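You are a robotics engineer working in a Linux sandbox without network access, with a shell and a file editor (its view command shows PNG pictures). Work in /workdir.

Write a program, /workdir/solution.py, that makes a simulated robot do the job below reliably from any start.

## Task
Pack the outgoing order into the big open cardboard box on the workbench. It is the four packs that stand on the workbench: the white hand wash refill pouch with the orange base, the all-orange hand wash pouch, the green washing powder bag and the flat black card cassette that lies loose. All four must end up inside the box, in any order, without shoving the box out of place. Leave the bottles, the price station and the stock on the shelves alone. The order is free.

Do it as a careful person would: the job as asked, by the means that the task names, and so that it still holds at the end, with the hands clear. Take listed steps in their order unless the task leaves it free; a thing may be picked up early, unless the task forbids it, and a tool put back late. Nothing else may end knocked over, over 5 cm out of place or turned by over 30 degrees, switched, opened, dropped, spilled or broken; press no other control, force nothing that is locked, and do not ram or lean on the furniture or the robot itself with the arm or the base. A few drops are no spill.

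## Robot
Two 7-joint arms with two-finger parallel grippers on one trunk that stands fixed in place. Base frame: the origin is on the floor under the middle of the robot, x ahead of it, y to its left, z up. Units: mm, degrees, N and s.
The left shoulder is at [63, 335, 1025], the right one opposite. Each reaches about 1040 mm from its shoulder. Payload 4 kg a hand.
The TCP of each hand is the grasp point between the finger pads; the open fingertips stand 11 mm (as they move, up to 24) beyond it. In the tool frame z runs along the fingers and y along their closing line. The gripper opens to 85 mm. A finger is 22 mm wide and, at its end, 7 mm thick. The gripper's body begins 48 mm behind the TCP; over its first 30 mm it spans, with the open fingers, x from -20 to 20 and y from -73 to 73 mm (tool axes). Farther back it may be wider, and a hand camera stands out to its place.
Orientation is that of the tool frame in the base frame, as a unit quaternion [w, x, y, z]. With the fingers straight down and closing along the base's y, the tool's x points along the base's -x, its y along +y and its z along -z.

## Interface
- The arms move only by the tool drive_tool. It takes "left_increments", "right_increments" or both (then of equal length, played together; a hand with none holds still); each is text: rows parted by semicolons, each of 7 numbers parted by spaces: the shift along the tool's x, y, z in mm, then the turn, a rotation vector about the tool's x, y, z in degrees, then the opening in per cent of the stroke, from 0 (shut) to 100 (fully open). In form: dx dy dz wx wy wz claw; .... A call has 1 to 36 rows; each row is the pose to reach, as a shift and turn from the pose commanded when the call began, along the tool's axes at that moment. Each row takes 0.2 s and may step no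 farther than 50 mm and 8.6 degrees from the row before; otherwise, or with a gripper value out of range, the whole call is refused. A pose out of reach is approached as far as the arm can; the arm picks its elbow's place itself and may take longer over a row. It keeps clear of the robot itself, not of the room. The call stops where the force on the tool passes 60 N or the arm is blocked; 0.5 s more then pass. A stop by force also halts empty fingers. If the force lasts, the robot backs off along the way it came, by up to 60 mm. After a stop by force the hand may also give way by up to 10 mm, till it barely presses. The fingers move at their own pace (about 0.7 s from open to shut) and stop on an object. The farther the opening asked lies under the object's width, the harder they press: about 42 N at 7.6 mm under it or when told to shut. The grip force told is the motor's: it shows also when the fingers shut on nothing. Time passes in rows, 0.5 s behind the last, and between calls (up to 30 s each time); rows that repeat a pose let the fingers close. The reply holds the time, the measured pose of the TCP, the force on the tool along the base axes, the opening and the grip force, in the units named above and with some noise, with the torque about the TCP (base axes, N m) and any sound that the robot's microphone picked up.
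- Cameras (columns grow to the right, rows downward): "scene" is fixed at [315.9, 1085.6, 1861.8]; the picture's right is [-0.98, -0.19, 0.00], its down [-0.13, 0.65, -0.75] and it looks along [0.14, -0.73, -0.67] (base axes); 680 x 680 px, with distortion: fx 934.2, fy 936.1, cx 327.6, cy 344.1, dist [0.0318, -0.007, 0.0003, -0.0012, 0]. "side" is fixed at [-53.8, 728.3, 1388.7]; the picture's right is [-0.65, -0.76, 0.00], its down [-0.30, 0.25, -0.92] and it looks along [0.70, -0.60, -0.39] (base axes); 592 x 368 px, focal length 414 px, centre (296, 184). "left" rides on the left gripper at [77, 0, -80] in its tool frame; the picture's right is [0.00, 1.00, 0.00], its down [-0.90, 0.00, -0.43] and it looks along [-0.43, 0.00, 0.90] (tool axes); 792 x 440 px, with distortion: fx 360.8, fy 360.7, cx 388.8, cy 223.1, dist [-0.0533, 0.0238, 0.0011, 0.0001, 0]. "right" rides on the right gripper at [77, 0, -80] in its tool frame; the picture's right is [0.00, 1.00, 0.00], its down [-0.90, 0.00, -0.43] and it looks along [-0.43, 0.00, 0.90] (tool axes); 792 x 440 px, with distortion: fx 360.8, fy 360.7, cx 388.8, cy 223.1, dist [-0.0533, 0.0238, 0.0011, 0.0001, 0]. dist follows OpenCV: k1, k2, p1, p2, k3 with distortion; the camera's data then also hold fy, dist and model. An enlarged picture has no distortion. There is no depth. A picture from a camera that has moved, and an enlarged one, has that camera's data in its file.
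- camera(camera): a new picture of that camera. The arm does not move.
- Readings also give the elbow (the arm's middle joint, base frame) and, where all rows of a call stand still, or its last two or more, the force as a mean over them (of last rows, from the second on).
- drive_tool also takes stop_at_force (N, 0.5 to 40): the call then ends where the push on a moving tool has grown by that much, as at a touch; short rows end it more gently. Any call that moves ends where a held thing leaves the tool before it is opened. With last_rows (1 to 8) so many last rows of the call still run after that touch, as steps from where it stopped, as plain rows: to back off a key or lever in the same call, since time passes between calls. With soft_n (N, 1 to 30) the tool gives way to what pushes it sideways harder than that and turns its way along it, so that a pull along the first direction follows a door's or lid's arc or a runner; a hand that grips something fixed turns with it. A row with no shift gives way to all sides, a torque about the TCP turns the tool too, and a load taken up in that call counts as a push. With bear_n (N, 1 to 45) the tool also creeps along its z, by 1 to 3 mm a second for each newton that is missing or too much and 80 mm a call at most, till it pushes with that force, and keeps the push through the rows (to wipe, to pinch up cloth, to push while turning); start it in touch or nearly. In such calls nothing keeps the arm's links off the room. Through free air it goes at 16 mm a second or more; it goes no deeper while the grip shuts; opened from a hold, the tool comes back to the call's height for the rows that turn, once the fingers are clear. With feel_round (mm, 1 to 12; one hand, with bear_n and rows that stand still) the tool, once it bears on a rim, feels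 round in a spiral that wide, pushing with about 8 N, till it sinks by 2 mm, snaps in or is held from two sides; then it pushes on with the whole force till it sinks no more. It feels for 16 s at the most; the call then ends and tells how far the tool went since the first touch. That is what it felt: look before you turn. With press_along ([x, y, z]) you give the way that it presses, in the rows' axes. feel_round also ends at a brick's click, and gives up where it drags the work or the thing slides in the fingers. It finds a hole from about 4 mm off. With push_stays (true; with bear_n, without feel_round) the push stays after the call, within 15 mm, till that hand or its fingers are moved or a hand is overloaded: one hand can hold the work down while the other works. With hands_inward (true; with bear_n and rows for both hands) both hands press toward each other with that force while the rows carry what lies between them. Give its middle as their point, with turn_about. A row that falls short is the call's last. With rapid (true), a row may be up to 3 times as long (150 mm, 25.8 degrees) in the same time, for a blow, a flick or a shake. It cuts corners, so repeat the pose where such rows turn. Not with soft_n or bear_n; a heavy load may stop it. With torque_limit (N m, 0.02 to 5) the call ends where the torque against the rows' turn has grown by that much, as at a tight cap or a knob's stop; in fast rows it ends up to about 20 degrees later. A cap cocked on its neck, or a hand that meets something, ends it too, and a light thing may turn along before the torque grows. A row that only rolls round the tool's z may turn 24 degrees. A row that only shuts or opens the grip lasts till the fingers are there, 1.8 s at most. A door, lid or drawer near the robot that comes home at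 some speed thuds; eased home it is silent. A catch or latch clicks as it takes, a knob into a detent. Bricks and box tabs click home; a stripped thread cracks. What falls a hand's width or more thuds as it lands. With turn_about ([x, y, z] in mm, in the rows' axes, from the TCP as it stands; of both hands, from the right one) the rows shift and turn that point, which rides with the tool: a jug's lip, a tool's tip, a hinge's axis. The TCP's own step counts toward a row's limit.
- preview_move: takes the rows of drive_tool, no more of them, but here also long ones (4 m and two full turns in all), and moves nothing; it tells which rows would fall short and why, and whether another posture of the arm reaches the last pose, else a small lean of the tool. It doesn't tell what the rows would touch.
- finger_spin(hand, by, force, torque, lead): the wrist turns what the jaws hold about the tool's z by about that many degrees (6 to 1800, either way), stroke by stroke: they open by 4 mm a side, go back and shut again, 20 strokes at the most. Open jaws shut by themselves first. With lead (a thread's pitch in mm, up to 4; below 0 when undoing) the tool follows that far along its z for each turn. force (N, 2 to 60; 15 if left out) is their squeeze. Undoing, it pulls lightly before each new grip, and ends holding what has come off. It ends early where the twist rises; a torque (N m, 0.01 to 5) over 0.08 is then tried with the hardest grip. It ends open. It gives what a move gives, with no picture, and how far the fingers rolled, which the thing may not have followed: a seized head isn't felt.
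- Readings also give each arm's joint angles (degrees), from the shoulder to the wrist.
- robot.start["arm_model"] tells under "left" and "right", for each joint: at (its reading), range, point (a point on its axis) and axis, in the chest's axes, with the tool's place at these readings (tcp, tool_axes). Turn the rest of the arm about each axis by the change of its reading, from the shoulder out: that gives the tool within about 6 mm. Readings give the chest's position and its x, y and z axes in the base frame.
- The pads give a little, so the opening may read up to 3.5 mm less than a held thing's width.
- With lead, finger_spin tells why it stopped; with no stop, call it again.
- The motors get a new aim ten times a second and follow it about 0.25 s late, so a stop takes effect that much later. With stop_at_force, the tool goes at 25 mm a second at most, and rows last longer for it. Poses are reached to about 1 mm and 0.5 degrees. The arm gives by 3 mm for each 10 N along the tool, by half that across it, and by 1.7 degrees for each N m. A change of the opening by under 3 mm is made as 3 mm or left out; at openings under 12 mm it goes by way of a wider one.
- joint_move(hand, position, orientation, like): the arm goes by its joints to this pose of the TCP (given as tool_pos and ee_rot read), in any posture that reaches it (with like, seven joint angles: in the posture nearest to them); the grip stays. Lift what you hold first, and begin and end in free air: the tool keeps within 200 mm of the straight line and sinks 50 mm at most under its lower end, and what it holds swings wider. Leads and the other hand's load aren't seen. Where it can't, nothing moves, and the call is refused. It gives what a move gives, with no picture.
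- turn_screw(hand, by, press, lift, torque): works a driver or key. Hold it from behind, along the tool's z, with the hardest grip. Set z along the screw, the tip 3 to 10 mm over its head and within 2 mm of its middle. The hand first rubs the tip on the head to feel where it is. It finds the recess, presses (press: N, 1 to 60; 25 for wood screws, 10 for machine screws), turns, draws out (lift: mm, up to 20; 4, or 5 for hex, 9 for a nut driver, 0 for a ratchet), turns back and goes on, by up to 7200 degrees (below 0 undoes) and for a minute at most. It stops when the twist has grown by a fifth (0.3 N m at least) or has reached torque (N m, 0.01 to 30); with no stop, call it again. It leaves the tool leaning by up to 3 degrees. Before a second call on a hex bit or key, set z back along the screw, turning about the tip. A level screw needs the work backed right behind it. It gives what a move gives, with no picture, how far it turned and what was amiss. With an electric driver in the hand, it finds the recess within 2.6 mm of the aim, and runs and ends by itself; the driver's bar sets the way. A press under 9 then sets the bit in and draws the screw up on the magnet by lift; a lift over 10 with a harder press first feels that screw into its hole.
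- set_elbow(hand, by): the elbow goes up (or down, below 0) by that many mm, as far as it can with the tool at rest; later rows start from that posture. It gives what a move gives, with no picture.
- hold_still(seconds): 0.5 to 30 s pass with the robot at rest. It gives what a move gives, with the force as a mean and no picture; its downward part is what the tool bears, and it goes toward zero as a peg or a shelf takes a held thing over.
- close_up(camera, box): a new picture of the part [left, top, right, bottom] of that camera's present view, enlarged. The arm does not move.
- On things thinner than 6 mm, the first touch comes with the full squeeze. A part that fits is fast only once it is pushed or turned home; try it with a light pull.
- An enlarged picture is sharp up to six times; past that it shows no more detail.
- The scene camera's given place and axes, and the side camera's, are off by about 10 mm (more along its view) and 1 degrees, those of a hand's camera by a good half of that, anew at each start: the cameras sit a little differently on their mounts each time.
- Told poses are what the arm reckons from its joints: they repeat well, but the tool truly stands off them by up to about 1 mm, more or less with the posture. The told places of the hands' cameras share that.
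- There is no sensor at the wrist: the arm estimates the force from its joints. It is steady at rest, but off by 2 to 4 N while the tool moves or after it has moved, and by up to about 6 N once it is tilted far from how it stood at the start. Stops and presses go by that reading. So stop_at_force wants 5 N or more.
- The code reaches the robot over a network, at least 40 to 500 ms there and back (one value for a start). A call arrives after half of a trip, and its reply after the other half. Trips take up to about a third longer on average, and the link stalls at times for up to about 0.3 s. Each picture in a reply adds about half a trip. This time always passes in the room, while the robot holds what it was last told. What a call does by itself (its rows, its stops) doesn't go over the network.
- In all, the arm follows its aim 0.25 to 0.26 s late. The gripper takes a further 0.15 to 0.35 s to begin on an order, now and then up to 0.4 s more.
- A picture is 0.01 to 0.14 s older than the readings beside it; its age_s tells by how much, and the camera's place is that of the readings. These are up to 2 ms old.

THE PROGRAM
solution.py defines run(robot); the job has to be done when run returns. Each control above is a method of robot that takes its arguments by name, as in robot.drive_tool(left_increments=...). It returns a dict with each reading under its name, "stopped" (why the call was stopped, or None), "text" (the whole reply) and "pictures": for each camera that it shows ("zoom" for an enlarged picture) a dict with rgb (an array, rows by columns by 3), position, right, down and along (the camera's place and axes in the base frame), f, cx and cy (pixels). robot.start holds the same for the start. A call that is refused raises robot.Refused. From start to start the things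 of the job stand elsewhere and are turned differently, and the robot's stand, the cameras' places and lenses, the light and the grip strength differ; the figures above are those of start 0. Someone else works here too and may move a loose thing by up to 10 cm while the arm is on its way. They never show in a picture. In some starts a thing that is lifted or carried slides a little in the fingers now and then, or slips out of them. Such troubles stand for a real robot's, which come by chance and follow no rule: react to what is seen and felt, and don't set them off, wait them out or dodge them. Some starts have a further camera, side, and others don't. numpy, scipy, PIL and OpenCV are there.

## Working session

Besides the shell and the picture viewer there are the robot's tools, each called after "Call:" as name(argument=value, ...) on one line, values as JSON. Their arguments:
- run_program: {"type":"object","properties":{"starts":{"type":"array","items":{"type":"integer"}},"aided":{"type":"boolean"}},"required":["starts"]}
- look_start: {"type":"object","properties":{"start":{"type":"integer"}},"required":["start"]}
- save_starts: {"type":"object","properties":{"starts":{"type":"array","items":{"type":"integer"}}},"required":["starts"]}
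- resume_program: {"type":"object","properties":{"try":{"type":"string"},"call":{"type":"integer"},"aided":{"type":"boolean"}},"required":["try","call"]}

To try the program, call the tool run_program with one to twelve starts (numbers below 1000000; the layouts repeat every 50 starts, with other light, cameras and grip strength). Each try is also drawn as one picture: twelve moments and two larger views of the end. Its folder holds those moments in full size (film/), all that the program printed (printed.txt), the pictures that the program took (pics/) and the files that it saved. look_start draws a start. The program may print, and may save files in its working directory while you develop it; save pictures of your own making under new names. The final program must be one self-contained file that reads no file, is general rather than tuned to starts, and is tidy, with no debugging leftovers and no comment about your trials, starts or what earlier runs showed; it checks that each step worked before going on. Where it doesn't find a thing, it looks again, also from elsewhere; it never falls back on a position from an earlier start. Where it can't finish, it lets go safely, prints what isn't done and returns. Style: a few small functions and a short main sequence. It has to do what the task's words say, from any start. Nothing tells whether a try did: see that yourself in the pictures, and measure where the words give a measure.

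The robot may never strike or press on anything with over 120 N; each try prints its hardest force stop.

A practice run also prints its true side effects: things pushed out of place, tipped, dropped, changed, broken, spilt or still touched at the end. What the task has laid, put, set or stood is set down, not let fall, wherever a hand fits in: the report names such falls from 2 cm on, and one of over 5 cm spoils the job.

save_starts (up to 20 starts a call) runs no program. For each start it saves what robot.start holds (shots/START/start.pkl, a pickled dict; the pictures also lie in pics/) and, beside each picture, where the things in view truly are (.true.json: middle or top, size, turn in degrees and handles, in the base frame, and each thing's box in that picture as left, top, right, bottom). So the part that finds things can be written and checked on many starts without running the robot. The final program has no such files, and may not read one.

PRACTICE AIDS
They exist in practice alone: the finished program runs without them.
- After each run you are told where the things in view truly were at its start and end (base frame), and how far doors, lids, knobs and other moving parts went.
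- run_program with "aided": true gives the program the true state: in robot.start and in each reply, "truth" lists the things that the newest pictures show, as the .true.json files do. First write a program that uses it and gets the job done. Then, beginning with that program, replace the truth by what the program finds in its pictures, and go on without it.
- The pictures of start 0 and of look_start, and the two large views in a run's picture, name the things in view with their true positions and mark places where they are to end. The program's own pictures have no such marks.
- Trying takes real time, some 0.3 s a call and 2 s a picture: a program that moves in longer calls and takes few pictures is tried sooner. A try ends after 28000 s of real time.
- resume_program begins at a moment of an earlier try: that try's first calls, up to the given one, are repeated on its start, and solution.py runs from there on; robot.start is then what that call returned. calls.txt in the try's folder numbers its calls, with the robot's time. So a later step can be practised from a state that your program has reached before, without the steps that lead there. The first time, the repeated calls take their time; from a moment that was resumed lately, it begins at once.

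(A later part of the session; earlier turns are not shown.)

```bash
cd /workdir; mkdir -p dev; cat > dev/common.py <<'E'
import pickle, json, glob, os, numpy as np, cv2
def load(s):
    d=pickle.load(open(f'/workdir/shots/{s}/start.pkl','rb'))
    T={}
    for f in glob.glob(f'/workdir/shots/{s}/pics/*.true.json'):
        for t in json.load(open(f))['things']: T[t['name']]=t
    return d,T
def starts(): return sorted(int(x) for x in os.listdir('/workdir/shots'))
E
cd dev; python3 -c "
from common import *
for s in starts():
    d,T=load(s)
    print(s,list(d['pictures']),d['left_tool_pos'],d['right_tool_pos'],d['chest position'],d['pictures']['scene']['position'],d['pictures']['scene']['rgb'].shape,d['pictures']['left']['rgb'].shape,d['pictures']['left']['f'])
    for n in sorted(T): print('    ',n,T[n]['centre'],T[n]['size'],T[n]['yaw'],T[n]['tilt'],T[n]['foot_top_z'])
"
```

```text
0 ['scene', 'right', 'left', 'side'] [340.2, 160.6, 1190.8] [355.4, -123.8, 1190.9] [-0.1, 0.1, 1024.9] [ 315.9 1085.6 1861.8] (680, 680, 3) (440, 792, 3) 360.8
     card cassette [554.0, 319.0, 775.0] [114.0, 74.0, 30.0] -165.0 0 [760.0, 790.0]
     hand wash refill pouch [768.0, -329.0, 872.0] [125.0, 72.0, 225.0] -101.0 0 [760.0, 985.0]
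     open cardboard box [716.0, 21.0, 880.0] [408.0, 317.0, 240.0] 78.0 0 [760.0, 1000.0]
     sandal hand wash pouch [514.0, -434.0, 872.0] [135.0, 74.0, 225.0] -136.0 0 [760.0, 985.0]
     washing powder bag [611.0, 484.0, 870.0] [160.0, 78.0, 220.0] 58.0 0 [760.0, 980.0]
1 ['scene', 'right', 'left', 'side'] [358.1, 116.8, 1191.2] [326.1, -187.5, 1191.0] [-0.1, 0.1, 1024.9] [ 928.7 1495.9 1947.1] (680, 680, 3) (440, 792, 3) 360.8
     card cassette [690.0, 471.0, 775.0] [114.0, 74.0, 30.0] -26.0 0 [760.0, 790.0]
     hand wash refill pouch [780.0, -440.0, 872.0] [125.0, 72.0, 225.0] -4.0 0 [760.0, 985.0]
     open cardboard box [589.0, -45.0, 880.0] [408.0, 317.0, 240.0] 9.0 0 [760.0, 1000.0]
     sandal hand wash pouch [534.0, -511.0, 872.0] [135.0, 74.0, 225.0] -104.0 0 [760.0, 985.0]
     washing powder bag [600.0, 228.0, 870.0] [160.0, 78.0, 220.0] -170.0 0 [760.0, 980.0]
2 ['scene', 'right', 'left', 'side'] [357.3, 117.2, 1191.1] [350.4, -137.1, 1218.7] [-0.0, -0.0, 1024.6] [  63.6 -662.9 1548.9] (680, 680, 3) (440, 792, 3) 360.8
     card cassette [599.0, 353.0, 775.0] [114.0, 74.0, 30.0] -78.0 0 [760.0, 790.0]
     hand wash refill pouch [591.0, -489.0, 872.0] [125.0, 72.0, 225.0] -149.0 0 [760.0, 985.0]
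     open cardboard box [764.0, 55.0, 880.0] [408.0, 317.0, 240.0] 12.0 0 [760.0, 1000.0]
     sandal hand wash pouch [770.0, -408.0, 872.0] [135.0, 74.0, 225.0] -76.0 0 [760.0, 985.0]
     washing powder bag [802.0, 382.0, 870.0] [160.0, 78.0, 220.0] -2.0 0 [760.0, 980.0]
3 ['scene', 'right', 'left', 'side'] [319.2, 198.8, 1222.0] [355.4, -123.1, 1191.0] [-0.0, -0.1, 1024.8] [ 605.8 1212.3 1780.1] (680, 680, 3) (440, 792, 3) 360.8
     card cassette [435.0, 428.0, 775.0] [114.0, 74.0, 30.0] 97.0 0 [760.0, 790.0]
     hand wash refill pouch [724.0, -340.0, 872.0] [125.0, 72.0, 225.0] 143.0 0 [760.0, 985.0]
     open cardboard box [506.0, 86.0, 880.0] [408.0, 317.0, 240.0] 80.0 0 [760.0, 1000.0]
     sandal hand wash pouch [418.0, -382.0, 872.0] [135.0, 74.0, 225.0] -173.0 0 [760.0, 985.0]
     washing powder bag [626.0, 483.0, 870.0] [160.0, 78.0, 220.0] 80.0 0 [760.0, 980.0]
4 ['scene', 'right', 'left', 'side'] [343.1, 155.5, 1223.8] [363.1, -99.1, 1190.9] [0.0, -0.1, 1024.8] [-722.6 1522.  2148.2] (680, 680, 3) (440, 792, 3) 360.8
     card cassette [522.0, 434.0, 775.0] [114.0, 74.0, 30.0] 174.0 0 [760.0, 790.0]
     hand wash refill pouch [522.0, -492.0, 872.0] [125.0, 72.0, 225.0] -79.0 0 [760.0, 985.0]
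     open cardboard box [580.0, 140.0, 880.0] [408.0, 317.0, 240.0] 179.0 0 [760.0, 1000.0]
     sandal hand wash pouch [449.0, -298.0, 872.0] [135.0, 74.0, 225.0] -117.0 0 [760.0, 985.0]
     washing powder bag [721.0, 436.0, 870.0] [160.0, 78.0, 220.0] 180.0 0 [760.0, 980.0]
5 ['scene', 'right', 'left', 'side'] [348.2, 141.7, 1191.3] [361.0, -107.0, 1191.2] [0.0, 0.0, 1024.8] [ 793.7  904.6 1544.8] (680, 680, 3) (440, 792, 3) 360.8
     card cassette [446.0, 403.0, 775.0] [114.0, 74.0, 30.0] 53.0 0 [760.0, 790.0]
     hand wash refill pouch [751.0, -395.0, 872.0] [125.0, 72.0, 225.0] 75.0 0 [760.0, 985.0]
     open cardboard box [810.0, 41.0, 880.0] [408.0, 317.0, 240.0] 145.0 0 [760.0, 1000.0]
     sandal hand wash pouch [481.0, -309.0, 872.0] [135.0, 74.0, 225.0] 143.0 0 [760.0, 985.0]
     washing powder bag [620.0, 498.0, 870.0] [160.0, 78.0, 220.0] 95.0 0 [760.0, 980.0]
6 ['scene', 'right', 'left', 'side'] [340.2, 160.3, 1191.3] [364.2, -93.1, 1191.1] [0.1, 0.0, 1024.8] [ 928.1 1454.  2032.2] (680, 680, 3) (440, 792, 3) 360.8
     card cassette [456.0, 290.0, 775.0] [114.0, 74.0, 30.0] -36.0 0 [760.0, 790.0]
     hand wash refill pouch [731.0, -352.0, 872.0] [125.0, 72.0, 225.0] 57.0 0 [760.0, 985.0]
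     open cardboard box [785.0, 60.0, 880.0] [408.0, 317.0, 240.0] -114.0 0 [760.0, 1000.0]
     sandal hand wash pouch [427.0, -189.0, 872.0] [135.0, 74.0, 225.0] 136.0 0 [760.0, 985.0]
     washing powder bag [669.0, 506.0, 870.0] [160.0, 78.0, 220.0] 159.0 0 [760.0, 980.0]
7 ['scene', 'right', 'left', 'side'] [321.1, 196.4, 1220.2] [366.3, -85.3, 1214.4] [0.0, -0.1, 1024.9] [ 629.8 -507.4 1863.4] (680, 680, 3) (440, 792, 3) 360.8
     card cassette [458.0, 424.0, 775.0] [114.0, 74.0, 30.0] -32.0 0 [760.0, 790.0]
     hand wash refill pouch [727.0, -307.0, 872.0] [125.0, 72.0, 225.0] 87.0 0 [760.0, 985.0]
     open cardboard box [692.0, 102.0, 880.0] [408.0, 317.0, 240.0] 35.0 0 [760.0, 1000.0]
     sandal hand wash pouch [434.0, -295.0, 872.0] [135.0, 74.0, 225.0] 19.0 0 [760.0, 985.0]
     washing powder bag [742.0, 537.0, 870.0] [160.0, 78.0, 220.0] 176.0 0 [760.0, 980.0]
8 ['scene', 'right', 'left', 'side'] [328.2, 183.7, 1191.3] [361.6, -106.3, 1191.3] [0.0, -0.0, 1024.8] [1136.6  602.1 1748.8] (680, 680, 3) (440, 792, 3) 360.8
     card cassette [442.0, 297.0, 775.0] [114.0, 74.0, 30.0] 110.0 0 [760.0, 790.0]
     hand wash refill pouch [577.0, -217.0, 872.0] [125.0, 72.0, 225.0] 58.0 0 [760.0, 985.0]
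     open cardboard box [869.0, 80.0, 880.0] [408.0, 317.0, 240.0] -97.0 0 [760.0, 1000.0]
     sandal hand wash pouch [482.0, -403.0, 872.0] [135.0, 74.0, 225.0] 117.0 0 [760.0, 985.0]
     washing powder bag [646.0, 460.0, 870.0] [160.0, 78.0, 220.0] -68.0 0 [760.0, 980.0]
9 ['scene', 'right', 'left', 'side'] [357.4, 118.3, 1190.9] [339.6, -163.2, 1190.9] [-0.1, -0.0, 1024.8] [ 845.4  557.9 1777.5] (680, 680, 3) (440, 792, 3) 360.8
     card cassette [444.0, 230.0, 775.0] [114.0, 74.0, 30.0] 91.0 0 [760.0, 790.0]
     hand wash refill pouch [693.0, -318.0, 872.0] [125.0, 72.0, 225.0] -70.0 0 [760.0, 985.0]
     open cardboard box [841.0, 26.0, 880.0] [408.0, 317.0, 240.0] -163.0 0 [760.0, 1000.0]
     sandal hand wash pouch [549.0, -535.0, 872.0] [135.0, 74.0, 225.0] 150.0 0 [760.0, 985.0]
     washing powder bag [733.0, 340.0, 870.0] [160.0, 78.0, 220.0] 170.0 0 [760.0, 980.0]
10 ['scene', 'right', 'left', 'side'] [358.6, 115.5, 1191.2] [336.4, -168.6, 1191.3] [0.0, -0.1, 1024.9] [  -95.6 -1010.9  1822.3] (680, 680, 3) (440, 792, 3) 360.8
     card cassette [548.0, 404.0, 775.0] [114.0, 74.0, 30.0] 56.0 0 [760.0, 790.0]
     hand wash refill pouch [820.0, -414.0, 872.0] [125.0, 72.0, 225.0] 104.0 0 [760.0, 985.0]
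     open cardboard box [637.0, -49.0, 880.0] [408.0, 317.0, 240.0] 47.0 0 [760.0, 1000.0]
     sandal hand wash pouch [519.0, -548.0, 872.0] [135.0, 74.0, 225.0] 54.0 0 [760.0, 985.0]
     washing powder bag [849.0, 420.0, 870.0] [160.0, 78.0, 220.0] -89.0 0 [760.0, 980.0]
11 ['scene', 'right', 'left', 'side'] [356.3, 120.3, 1190.8] [350.8, -135.1, 1191.2] [0.1, -0.1, 1024.7] [ 858.8  615.6 1747.8] (680, 680, 3) (440, 792, 3) 360.8
     card cassette [495.0, 254.0, 775.0] [114.0, 74.0, 30.0] -106.0 0 [760.0, 790.0]
     hand wash refill pouch [782.0, -390.0, 872.0] [125.0, 72.0, 225.0] -116.0 0 [760.0, 985.0]
     open cardboard box [790.0, -15.0, 880.0] [408.0, 317.0, 240.0] -11.0 0 [760.0, 1000.0]
     sandal hand wash pouch [563.0, -397.0, 872.0] [135.0, 74.0, 225.0] 158.0 0 [760.0, 985.0]
     washing powder bag [712.0, 386.0, 870.0] [160.0, 78.0, 220.0] 76.0 0 [760.0, 980.0]
12 ['scene', 'right', 'left', 'side'] [329.5, 181.6, 1191.3] [347.2, -144.7, 1191.0] [0.1, 0.1, 1024.7] [1113.6 -947.1 1897.7] (680, 680, 3) (440, 792, 3) 360.8
     card cassette [518.0, 485.0, 775.0] [114.0, 74.0, 30.0] -58.0 0 [760.0, 790.0]
     hand wash refill pouch [762.0, -338.0, 872.0] [125.0, 72.0, 225.0] -85.0 0 [760.0, 985.0]
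     open cardboard box [616.0, 9.0, 880.0] [408.0, 317.0, 240.0] -90.0 0 [760.0, 1000.0]
     sandal hand wash pouch [539.0, -466.0, 872.0] [135.0, 74.0, 225.0] 65.0 0 [760.0, 985.0]
     washing powder bag [672.0, 420.0, 870.0] [160.0, 78.0, 220.0] -93.0 0 [760.0, 980.0]
13 ['scene', 'right', 'left', 'side'] [314.6, 206.1, 1228.6] [360.4, -108.4, 1191.4] [-0.0, 0.1, 1024.7] [  58.7 1322.3 2101.9] (680, 680, 3) (440, 792, 3) 360.8
     card cassette [485.0, 456.0, 775.0] [114.0, 74.0, 30.0] 177.0 0 [760.0, 790.0]
     hand wash refill pouch [509.0, -402.0, 872.0] [125.0, 72.0, 225.0] 119.0 0 [760.0, 985.0]
     open cardboard box [587.0, 94.0, 880.0] [408.0, 317.0, 240.0] 22.0 0 [760.0, 1000.0]
     sandal hand wash pouch [629.0, -208.0, 872.0] [135.0, 74.0, 225.0] -173.0 0 [760.0, 985.0]
     washing powder bag [668.0, 438.0, 870.0] [160.0, 78.0, 220.0] -124.0 0 [760.0, 980.0]
14 ['scene', 'right', 'left', 'side'] [332.0, 176.4, 1191.2] [348.0, -142.5, 1190.9] [0.0, -0.1, 1024.9] [  55.8  752.7 1573.7] (680, 680, 3) (440, 792, 3) 360.8
     card cassette [412.0, 218.0, 775.0] [114.0, 74.0, 30.0] 90.0 0 [760.0, 790.0]
     hand wash refill pouch [619.0, -245.0, 872.0] [125.0, 72.0, 225.0] 24.0 0 [760.0, 985.0]
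     open cardboard box [724.0, 135.0, 880.0] [408.0, 317.0, 240.0] -85.0 0 [760.0, 1000.0]
     sandal hand wash pouch [445.0, -346.0, 872.0] [135.0, 74.0, 225.0] 44.0 0 [760.0, 985.0]
     washing powder bag [818.0, 470.0, 870.0] [160.0, 78.0, 220.0] -93.0 0 [760.0, 980.0]
15 ['scene', 'right', 'left', 'side'] [329.4, 181.8, 1190.8] [361.5, -104.4, 1191.4] [0.1, -0.0, 1024.7] [ 218.4 1052.9 1885.4] (680, 680, 3) (440, 792, 3) 360.8
     card cassette [495.0, 476.0, 775.0] [114.0, 74.0, 30.0] -98.0 0 [760.0, 790.0]
     hand wash refill pouch [728.0, -349.0, 872.0] [125.0, 72.0, 225.0] 94.0 0 [760.0, 985.0]
     open cardboard box [888.0, 71.0, 880.0] [408.0, 317.0, 240.0] -87.0 0 [760.0, 1000.0]
     sandal hand wash pouch [519.0, -214.0, 872.0] [135.0, 74.0, 225.0] -121.0 0 [760.0, 985.0]
     washing powder bag [814.0, 363.0, 870.0] [160.0, 78.0, 220.0] -157.0 0 [760.0, 980.0]
16 ['scene', 'right', 'left', 'side'] [327.0, 185.8, 1191.2] [356.3, -120.7, 1191.2] [-0.0, -0.1, 1024.7] [1002.6  651.7 1747.5] (680, 680, 3) (440, 792, 3) 360.8
     card cassette [456.0, 467.0, 775.0] [114.0, 74.0, 30.0] 102.0 0 [760.0, 790.0]
     hand wash refill pouch [721.0, -342.0, 872.0] [125.0, 72.0, 225.0] 160.0 0 [760.0, 985.0]
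     open cardboard box [702.0, 57.0, 880.0] [408.0, 317.0, 240.0] 40.0 0 [760.0, 1000.0]
     sandal hand wash pouch [544.0, -368.0, 872.0] [135.0, 74.0, 225.0] -108.0 0 [760.0, 985.0]
     washing powder bag [671.0, 458.0, 870.0] [160.0, 78.0, 220.0] 61.0 0 [760.0, 980.0]
17 ['scene', 'right', 'left', 'side'] [356.4, 120.8, 1227.9] [340.7, -158.2, 1191.1] [0.2, 0.1, 1024.7] [   44.3 -1102.4  1735.9] (680, 680, 3) (440, 792, 3) 360.8
     card cassette [528.0, 446.0, 775.0] [114.0, 74.0, 30.0] -17.0 0 [760.0, 790.0]
     hand wash refill pouch [771.0, -278.0, 872.0] [125.0, 72.0, 225.0] 142.0 0 [760.0, 985.0]
     open cardboard box [630.0, 43.0, 880.0] [408.0, 317.0, 240.0] 164.0 0 [760.0, 1000.0]
     sandal hand wash pouch [546.0, -514.0, 872.0] [135.0, 74.0, 225.0] -175.0 0 [760.0, 985.0]
     washing powder bag [872.0, 393.0, 870.0] [160.0, 78.0, 220.0] 124.0 0 [760.0, 980.0]
18 ['scene', 'right', 'left', 'side'] [342.6, 154.8, 1191.6] [358.5, -113.6, 1190.9] [-0.0, -0.1, 1024.8] [ 965.2  690.5 1685.8] (680, 680, 3) (440, 792, 3) 360.8
     card cassette [586.0, 405.0, 775.0] [114.0, 74.0, 30.0] 87.0 0 [760.0, 790.0]
     hand wash refill pouch [672.0, -381.0, 872.0] [125.0, 72.0, 225.0] -10.0 0 [760.0, 985.0]
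     open cardboard box [852.0, 48.0, 880.0] [408.0, 317.0, 240.0] 145.0 0 [760.0, 1000.0]
     sandal hand wash pouch [488.0, -154.0, 872.0] [135.0, 74.0, 225.0] -94.0 0 [760.0, 985.0]
     washing powder bag [804.0, 363.0, 870.0] [160.0, 78.0, 220.0] -5.0 0 [760.0, 980.0]
19 ['scene', 'right', 'left', 'side'] [349.4, 140.4, 1221.5] [355.2, -124.1, 1191.0] [0.2, 0.1, 1024.7] [ -25.5 -936.1 1886.1] (680, 680, 3) (440, 792, 3) 360.8
     card cassette [474.0, 541.0, 775.0] [114.0, 74.0, 30.0] -29.0 0 [760.0, 790.0]
     hand wash refill pouch [676.0, -381.0, 872.0] [125.0, 72.0, 225.0] 128.0 0 [760.0, 985.0]
     open cardboard box [600.0, 23.0, 880.0] [408.0, 317.0, 240.0] -117.0 0 [760.0, 1000.0]
     sandal hand wash pouch [483.0, -433.0, 872.0] [135.0, 74.0, 225.0] 97.0 0 [760.0, 985.0]
     washing powder bag [809.0, 429.0, 870.0] [160.0, 78.0, 220.0] 171.0 0 [760.0, 980.0]
20 ['scene', 'right', 'left', 'side'] [338.8, 540.8, 1190.9] [329.4, -182.8, 1191.0] [0.1, 0.0, 1024.8] [ 772.9 -727.4 1796.3] (680, 680, 3) (440, 792, 3) 360.8
     card cassette [786.0, 282.0, 775.0] [114.0, 74.0, 30.0] 179.0 0 [760.0, 790.0]
     hand wash refill pouch [583.0, -519.0, 872.0] [125.0, 72.0, 225.0] 0.0 0 [760.0, 985.0]
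     open cardboard box [653.0, -109.0, 880.0] [408.0, 317.0, 240.0] 81.0 0 [760.0, 1000.0]
     sandal hand wash pouch [763.0, -459.0, 872.0] [135.0, 74.0, 225.0] 77.0 0 [760.0, 985.0]
     washing powder bag [735.0, 421.0, 870.0] [160.0, 78.0, 220.0] 160.0 0 [760.0, 980.0]
21 ['scene', 'right', 'left', 'side'] [350.9, 135.0, 1190.8] [324.0, -190.3, 1190.9] [-0.0, -0.0, 1024.8] [ 972.7 1388.7 2030.1] (680, 680, 3) (440, 792, 3) 360.8
     card cassette [611.0, 439.0, 775.0] [114.0, 74.0, 30.0] -172.0 0 [760.0, 790.0]
     hand wash refill pouch [751.0, -479.0, 872.0] [125.0, 72.0, 225.0] -89.0 0 [760.0, 985.0]
     open cardboard box [588.0, -89.0, 880.0] [408.0, 317.0, 240.0] -69.0 0 [760.0, 1000.0]
     sandal hand wash pouch [563.0, -567.0, 872.0] [135.0, 74.0, 225.0] -26.0 0 [760.0, 985.0]
     washing powder bag [759.0, 318.0, 870.0] [160.0, 78.0, 220.0] -161.0 0 [760.0, 980.0]
22 ['scene', 'right', 'left', 'side'] [354.0, 127.4, 1191.4] [358.1, -114.8, 1190.8] [0.1, -0.0, 1024.7] [  800.8 -1524.9  2136.3] (680, 680, 3) (440, 792, 3) 360.8
     card cassette [556.0, 370.0, 775.0] [114.0, 74.0, 30.0] 96.0 0 [760.0, 790.0]
     hand wash refill pouch [707.0, -329.0, 872.0] [125.0, 72.0, 225.0] 124.0 0 [760.0, 985.0]
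     open cardboard box [863.0, 28.0, 880.0] [408.0, 317.0, 240.0] 29.0 0 [760.0, 1000.0]
     sandal hand wash pouch [561.0, -553.0, 872.0] [135.0, 74.0, 225.0] 69.0 0 [760.0, 985.0]
     washing powder bag [698.0, 508.0, 870.0] [160.0, 78.0, 220.0] -37.0 0 [760.0, 980.0]
23 ['scene', 'right', 'left', 'side'] [355.4, 123.9, 1190.9] [337.7, -164.9, 1190.3] [0.1, -0.0, 1024.8] [-312.3  839.1 2333.7] (680, 680, 3) (440, 792, 3) 360.8
     card cassette [553.0, 405.0, 775.0] [114.0, 74.0, 30.0] 54.0 0 [760.0, 790.0]
     hand wash refill pouch [693.0, -346.0, 872.0] [125.0, 72.0, 225.0] -167.0 0 [760.0, 985.0]
     open cardboard box [582.0, 11.0, 880.0] [408.0, 317.0, 240.0] -102.0 0 [760.0, 1000.0]
     sandal hand wash pouch [498.0, -567.0, 872.0] [135.0, 74.0, 225.0] -122.0 0 [760.0, 985.0]
     washing powder bag [823.0, 412.0, 870.0] [160.0, 78.0, 220.0] -85.0 0 [760.0, 980.0]
24 ['scene', 'right', 'left', 'side'] [338.8, 163.4, 1191.0] [346.3, -146.5, 1191.3] [0.0, -0.1, 1024.8] [   45.4 -1231.8  2046.2] (680, 680, 3) (440, 792, 3) 360.8
     card cassette [499.0, 223.0, 775.0] [114.0, 74.0, 30.0] -75.0 0 [760.0, 790.0]
     hand wash refill pouch [596.0, -384.0, 872.0] [125.0, 72.0, 225.0] 134.0 0 [760.0, 985.0]
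     open cardboard box [912.0, 29.0, 880.0] [408.0, 317.0, 240.0] -157.0 0 [760.0, 1000.0]
     sandal hand wash pouch [510.0, -260.0, 872.0] [135.0, 74.0, 225.0] -179.0 0 [760.0, 985.0]
     washing powder bag [706.0, 439.0, 870.0] [160.0, 78.0, 220.0] -42.0 0 [760.0, 980.0]
25 ['scene', 'right', 'left', 'side'] [327.4, 186.9, 1191.5] [350.0, -138.9, 1191.2] [-0.0, 0.1, 1024.8] [ 632.7  574.1 1896.1] (680, 680, 3) (440, 792, 3) 360.8
     card cassette [482.0, 478.0, 775.0] [114.0, 74.0, 30.0] -88.0 0 [760.0, 790.0]
     hand wash refill pouch [571.0, -322.0, 872.0] [125.0, 72.0, 225.0] -148.0 0 [760.0, 985.0]
     open cardboard box [497.0, 115.0, 880.0] [408.0, 317.0, 240.0] -92.0 0 [760.0, 1000.0]
     sandal hand wash pouch [427.0, -517.0, 872.0] [135.0, 74.0, 225.0] 2.0 0 [760.0, 985.0]
     washing powder bag [643.0, 473.0, 870.0] [160.0, 78.0, 220.0] -17.0 0 [760.0, 980.0]
26 ['scene', 'right', 'left', 'side'] [299.9, 227.6, 1229.2] [361.3, -104.2, 1190.8] [0.0, 0.1, 1024.7] [1004.9  787.9 1616.5] (680, 680, 3) (440, 792, 3) 360.8
     card cassette [585.0, 461.0, 775.0] [114.0, 74.0, 30.0] -132.0 0 [760.0, 790.0]
     hand wash refill pouch [809.0, -279.0, 872.0] [125.0, 72.0, 225.0] -70.0 0 [760.0, 985.0]
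     open cardboard box [667.0, 114.0, 880.0] [408.0, 317.0, 240.0] -71.0 0 [760.0, 1000.0]
     sandal hand wash pouch [569.0, -265.0, 872.0] [135.0, 74.0, 225.0] 121.0 0 [760.0, 985.0]
     washing powder bag [790.0, 498.0, 870.0] [160.0, 78.0, 220.0] 27.0 0 [760.0, 980.0]
27 ['scene', 'right', 'left', 'side'] [359.9, 109.0, 1226.0] [322.7, -193.5, 1191.4] [-0.0, -0.0, 1024.8] [ 740.9  640.8 1834.8] (680, 680, 3) (440, 792, 3) 360.8
     card cassette [492.0, 262.0, 775.0] [114.0, 74.0, 30.0] 141.0 0 [760.0, 790.0]
     hand wash refill pouch [777.0, -367.0, 872.0] [125.0, 72.0, 225.0] -4.0 0 [760.0, 985.0]
     open cardboard box [578.0, -22.0, 880.0] [408.0, 317.0, 240.0] 165.0 0 [760.0, 1000.0]
     sandal hand wash pouch [528.0, -563.0, 872.0] [135.0, 74.0, 225.0] 164.0 0 [760.0, 985.0]
     washing powder bag [773.0, 486.0, 870.0] [160.0, 78.0, 220.0] 145.0 0 [760.0, 980.0]
28 ['scene', 'right', 'left', 'side'] [324.8, 189.6, 1237.4] [345.6, -149.4, 1190.9] [0.0, -0.0, 1024.8] [1133.  -585.9 1707.2] (680, 680, 3) (440, 792, 3) 360.8
     card cassette [540.0, 456.0, 775.0] [114.0, 74.0, 30.0] 30.0 0 [760.0, 790.0]
     hand wash refill pouch [775.0, -309.0, 872.0] [125.0, 72.0, 225.0] -87.0 0 [760.0, 985.0]
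     open cardboard box [774.0, 76.0, 880.0] [408.0, 317.0, 240.0] -156.0 0 [760.0, 1000.0]
     sandal hand wash pouch [489.0, -394.0, 872.0] [135.0, 74.0, 225.0] 87.0 0 [760.0, 985.0]
     washing powder bag [691.0, 414.0, 870.0] [160.0, 78.0, 220.0] -97.0 0 [760.0, 980.0]
29 ['scene', 'right', 'left', 'side'] [347.3, 143.4, 1190.5] [349.9, -138.6, 1191.2] [0.0, -0.0, 1024.9] [1204.  -188.6 1835.8] (680, 680, 3) (440, 792, 3) 360.8
     card cassette [463.0, 431.0, 775.0] [114.0, 74.0, 30.0] -78.0 0 [760.0, 790.0]
     hand wash refill pouch [652.0, -281.0, 872.0] [125.0, 72.0, 225.0] -140.0 0 [760.0, 985.0]
     open cardboard box [636.0, 63.0, 880.0] [408.0, 317.0, 240.0] 11.0 0 [760.0, 1000.0]
     sandal hand wash pouch [505.0, -495.0, 872.0] [135.0, 74.0, 225.0] 90.0 0 [760.0, 985.0]
     washing powder bag [776.0, 399.0, 870.0] [160.0, 78.0, 220.0] 28.0 0 [760.0, 980.0]
30 ['scene', 'right', 'left', 'side'] [362.5, 100.3, 1228.8] [367.5, -276.3, 1191.1] [-0.0, -0.0, 1025.0] [ 761.7  602.  1666.2] (680, 680, 3) (440, 792, 3) 360.8
     card cassette [471.0, 119.0, 775.0] [114.0, 74.0, 30.0] -102.0 0 [760.0, 790.0]
     hand wash refill pouch [780.0, -465.0, 872.0] [125.0, 72.0, 225.0] 8.0 0 [760.0, 985.0]
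     open cardboard box [858.0, -36.0, 880.0] [408.0, 317.0, 240.0] 10.0 0 [760.0, 1000.0]
     sandal hand wash pouch [538.0, -545.0, 872.0] [135.0, 74.0, 225.0] 133.0 0 [760.0, 985.0]
     washing powder bag [704.0, 283.0, 870.0] [160.0, 78.0, 220.0] -77.0 0 [760.0, 980.0]
31 ['scene', 'right', 'left', 'side'] [360.3, 108.8, 1191.0] [360.9, -285.2, 1190.7] [-0.1, -0.2, 1024.8] [ 292.6 1256.2 1375.9] (680, 680, 3) (440, 792, 3) 360.8
     card cassette [488.0, 156.0, 775.0] [114.0, 74.0, 30.0] 89.0 0 [760.0, 790.0]
     hand wash refill pouch [642.0, -458.0, 872.0] [125.0, 72.0, 225.0] -121.0 0 [760.0, 985.0]
     open cardboard box [829.0, -27.0, 880.0] [408.0, 317.0, 240.0] 79.0 0 [760.0, 1000.0]
     sandal hand wash pouch [435.0, -627.0, 872.0] [135.0, 74.0, 225.0] -96.0 0 [760.0, 985.0]
     washing powder bag [544.0, 418.0, 870.0] [160.0, 78.0, 220.0] 108.0 0 [760.0, 980.0]
32 ['scene', 'right', 'left', 'side'] [342.6, 155.2, 1191.1] [339.0, -163.1, 1190.9] [-0.1, -0.0, 1024.8] [1021.7 1025.  1812. ] (680, 680, 3) (440, 792, 3) 360.8
     card cassette [571.0, 438.0, 775.0] [114.0, 74.0, 30.0] 13.0 0 [760.0, 790.0]
     hand wash refill pouch [733.0, -318.0, 872.0] [125.0, 72.0, 225.0] -37.0 0 [760.0, 985.0]
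     open cardboard box [650.0, 45.0, 880.0] [408.0, 317.0, 240.0] -58.0 0 [760.0, 1000.0]
     sandal hand wash pouch [513.0, -552.0, 872.0] [135.0, 74.0, 225.0] 77.0 0 [760.0, 985.0]
     washing powder bag [778.0, 392.0, 870.0] [160.0, 78.0, 220.0] -160.0 0 [760.0, 980.0]
33 ['scene', 'right', 'left', 'side'] [334.7, 173.0, 1221.7] [363.3, -97.5, 1190.6] [0.1, 0.1, 1024.9] [ 353.1  899.  1580.6] (680, 680, 3) (440, 792, 3) 360.8
     card cassette [501.0, 505.0, 775.0] [114.0, 74.0, 30.0] -17.0 0 [760.0, 790.0]
     hand wash refill pouch [698.0, -339.0, 872.0] [125.0, 72.0, 225.0] 100.0 0 [760.0, 985.0]
     open cardboard box [834.0, 76.0, 880.0] [408.0, 317.0, 240.0] -89.0 0 [760.0, 1000.0]
     sandal hand wash pouch [491.0, -271.0, 872.0] [135.0, 74.0, 225.0] 107.0 0 [760.0, 985.0]
     washing powder bag [698.0, 381.0, 870.0] [160.0, 78.0, 220.0] -133.0 0 [760.0, 980.0]
34 ['scene', 'right', 'left', 'side'] [356.9, 119.4, 1190.2] [339.3, -161.9, 1190.9] [0.2, 0.2, 1024.8] [ 1101.  -1036.9  1879.4] (680, 680, 3) (440, 792, 3) 360.8
     card cassette [603.0, 467.0, 775.0] [114.0, 74.0, 30.0] -51.0 0 [760.0, 790.0]
     hand wash refill pouch [840.0, -381.0, 872.0] [125.0, 72.0, 225.0] -115.0 0 [760.0, 985.0]
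     open cardboard box [765.0, -18.0, 880.0] [408.0, 317.0, 240.0] -23.0 0 [760.0, 1000.0]
     sandal hand wash pouch [513.0, -486.0, 872.0] [135.0, 74.0, 225.0] 34.0 0 [760.0, 985.0]
     washing powder bag [881.0, 380.0, 870.0] [160.0, 78.0, 220.0] 61.0 0 [760.0, 980.0]
35 ['scene', 'right', 'left', 'side'] [354.0, 127.1, 1223.8] [353.1, -130.4, 1226.4] [0.1, -0.0, 1024.8] [ 816.2 1508.  2060.1] (680, 680, 3) (440, 792, 3) 360.8
     card cassette [757.0, 335.0, 775.0] [114.0, 74.0, 30.0] 99.0 0 [760.0, 790.0]
     hand wash refill pouch [826.0, -335.0, 872.0] [125.0, 72.0, 225.0] 174.0 0 [760.0, 985.0]
     open cardboard box [857.0, 99.0, 880.0] [408.0, 317.0, 240.0] 0.0 0 [760.0, 1000.0]
     sandal hand wash pouch [544.0, -563.0, 872.0] [135.0, 74.0, 225.0] 45.0 0 [760.0, 985.0]
     washing powder bag [868.0, 515.0, 870.0] [160.0, 78.0, 220.0] 165.0 0 [760.0, 980.0]
36 ['scene', 'right', 'left', 'side'] [343.5, 153.0, 1217.5] [340.2, -160.5, 1191.1] [-0.1, -0.2, 1024.9] [ 633.4 -682.7 1839.7] (680, 680, 3) (440, 792, 3) 360.8
     card cassette [516.0, 297.0, 775.0] [114.0, 74.0, 30.0] -25.0 0 [760.0, 790.0]
     hand wash refill pouch [692.0, -473.0, 872.0] [125.0, 72.0, 225.0] 122.0 0 [760.0, 985.0]
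     open cardboard box [841.0, 5.0, 880.0] [408.0, 317.0, 240.0] -159.0 0 [760.0, 1000.0]
     sandal hand wash pouch [539.0, -483.0, 872.0] [135.0, 74.0, 225.0] 59.0 0 [760.0, 985.0]
     washing powder bag [754.0, 442.0, 870.0] [160.0, 78.0, 220.0] 27.0 0 [760.0, 980.0]
37 ['scene', 'right', 'left', 'side'] [344.0, 153.3, 1190.9] [349.6, -138.4, 1190.7] [0.1, -0.0, 1024.9] [ 251.   732.3 1686. ] (680, 680, 3) (440, 792, 3) 360.8
     card cassette [563.0, 454.0, 775.0] [114.0, 74.0, 30.0] -113.0 0 [760.0, 790.0]
     hand wash refill pouch [743.0, -376.0, 872.0] [125.0, 72.0, 225.0] -149.0 0 [760.0, 985.0]
     open cardboard box [705.0, 81.0, 880.0] [408.0, 317.0, 240.0] -100.0 0 [760.0, 1000.0]
     sandal hand wash pouch [551.0, -479.0, 872.0] [135.0, 74.0, 225.0] 75.0 0 [760.0, 985.0]
     washing powder bag [779.0, 443.0, 870.0] [160.0, 78.0, 220.0] 93.0 0 [760.0, 980.0]
38 ['scene', 'right', 'left', 'side'] [307.7, 216.9, 1256.0] [359.8, -108.3, 1190.8] [0.0, -0.1, 1024.9] [  18.2  717.2 1652.8] (680, 680, 3) (440, 792, 3) 360.8
     card cassette [520.0, 496.0, 775.0] [114.0, 74.0, 30.0] -5.0 0 [760.0, 790.0]
     hand wash refill pouch [726.0, -272.0, 872.0] [125.0, 72.0, 225.0] -125.0 0 [760.0, 985.0]
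     open cardboard box [917.0, 77.0, 880.0] [408.0, 317.0, 240.0] 75.0 0 [760.0, 1000.0]
     sandal hand wash pouch [524.0, -342.0, 872.0] [135.0, 74.0, 225.0] 30.0 0 [760.0, 985.0]
     washing powder bag [720.0, 556.0, 870.0] [160.0, 78.0, 220.0] 97.0 0 [760.0, 980.0]
39 ['scene', 'right', 'left', 'side'] [337.2, 167.0, 1191.0] [342.3, -158.2, 1190.8] [-0.1, 0.1, 1024.7] [  674.1 -1651.1  1931.1] (680, 680, 3) (440, 792, 3) 360.8
     card cassette [509.0, 350.0, 775.0] [114.0, 74.0, 30.0] -50.0 0 [760.0, 790.0]
     hand wash refill pouch [726.0, -305.0, 872.0] [125.0, 72.0, 225.0] -149.0 0 [760.0, 985.0]
     open cardboard box [786.0, 62.0, 880.0] [408.0, 317.0, 240.0] -168.0 0 [760.0, 1000.0]
     sandal hand wash pouch [610.0, -588.0, 872.0] [135.0, 74.0, 225.0] 111.0 0 [760.0, 985.0]
     washing powder bag [844.0, 511.0, 870.0] [160.0, 78.0, 220.0] 91.0 0 [760.0, 980.0]
```

```bash
cd /workdir/dev; mkdir -p out; cat > sheet.py <<'E'
from common import *
import sys
def sheet(ims,cols,w):
    ims=[cv2.resize(i,(w,int(i.shape[0]*w/i.shape[1])),interpolation=cv2.INTER_AREA) for i in ims]
    h=max(i.shape[0] for i in ims)
    rows=(len(ims)+cols-1)//cols
    S=np.zeros((rows*h,cols*w,3),np.uint8)
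    for k,i in enumerate(ims): S[k//cols*h:k//cols*h+i.shape[0],k%cols*w:k%cols*w+w]=i
    return S
if __name__=='__main__':
    for nm,rng in (('a',range(1,13)),('b',range(13,25)),('c',range(25,37))):
        ims=[]
        for s in rng:
            d,T=load(s); im=d['pictures']['scene']['rgb'][...,::-1].copy(); cv2.putText(im,str(s),(5,30),0,1,(0,255,255),2); ims.append(im)
        cv2.imwrite(f'out/scene_{nm}.png',sheet(ims,4,480))
    ims=[]
    for s in range(1,9):
        d,T=load(s)
        for c in ('right','left'):
            im=d['pictures'][c]['rgb'][...,::-1].copy(); cv2.putText(im,str(s),(5,30),0,1,(0,255,255),2); ims.append(im)
    cv2.imwrite('out/hand_a.png',sheet(ims,4,500))
E
python3 sheet.py
```

```text
(no output)
```

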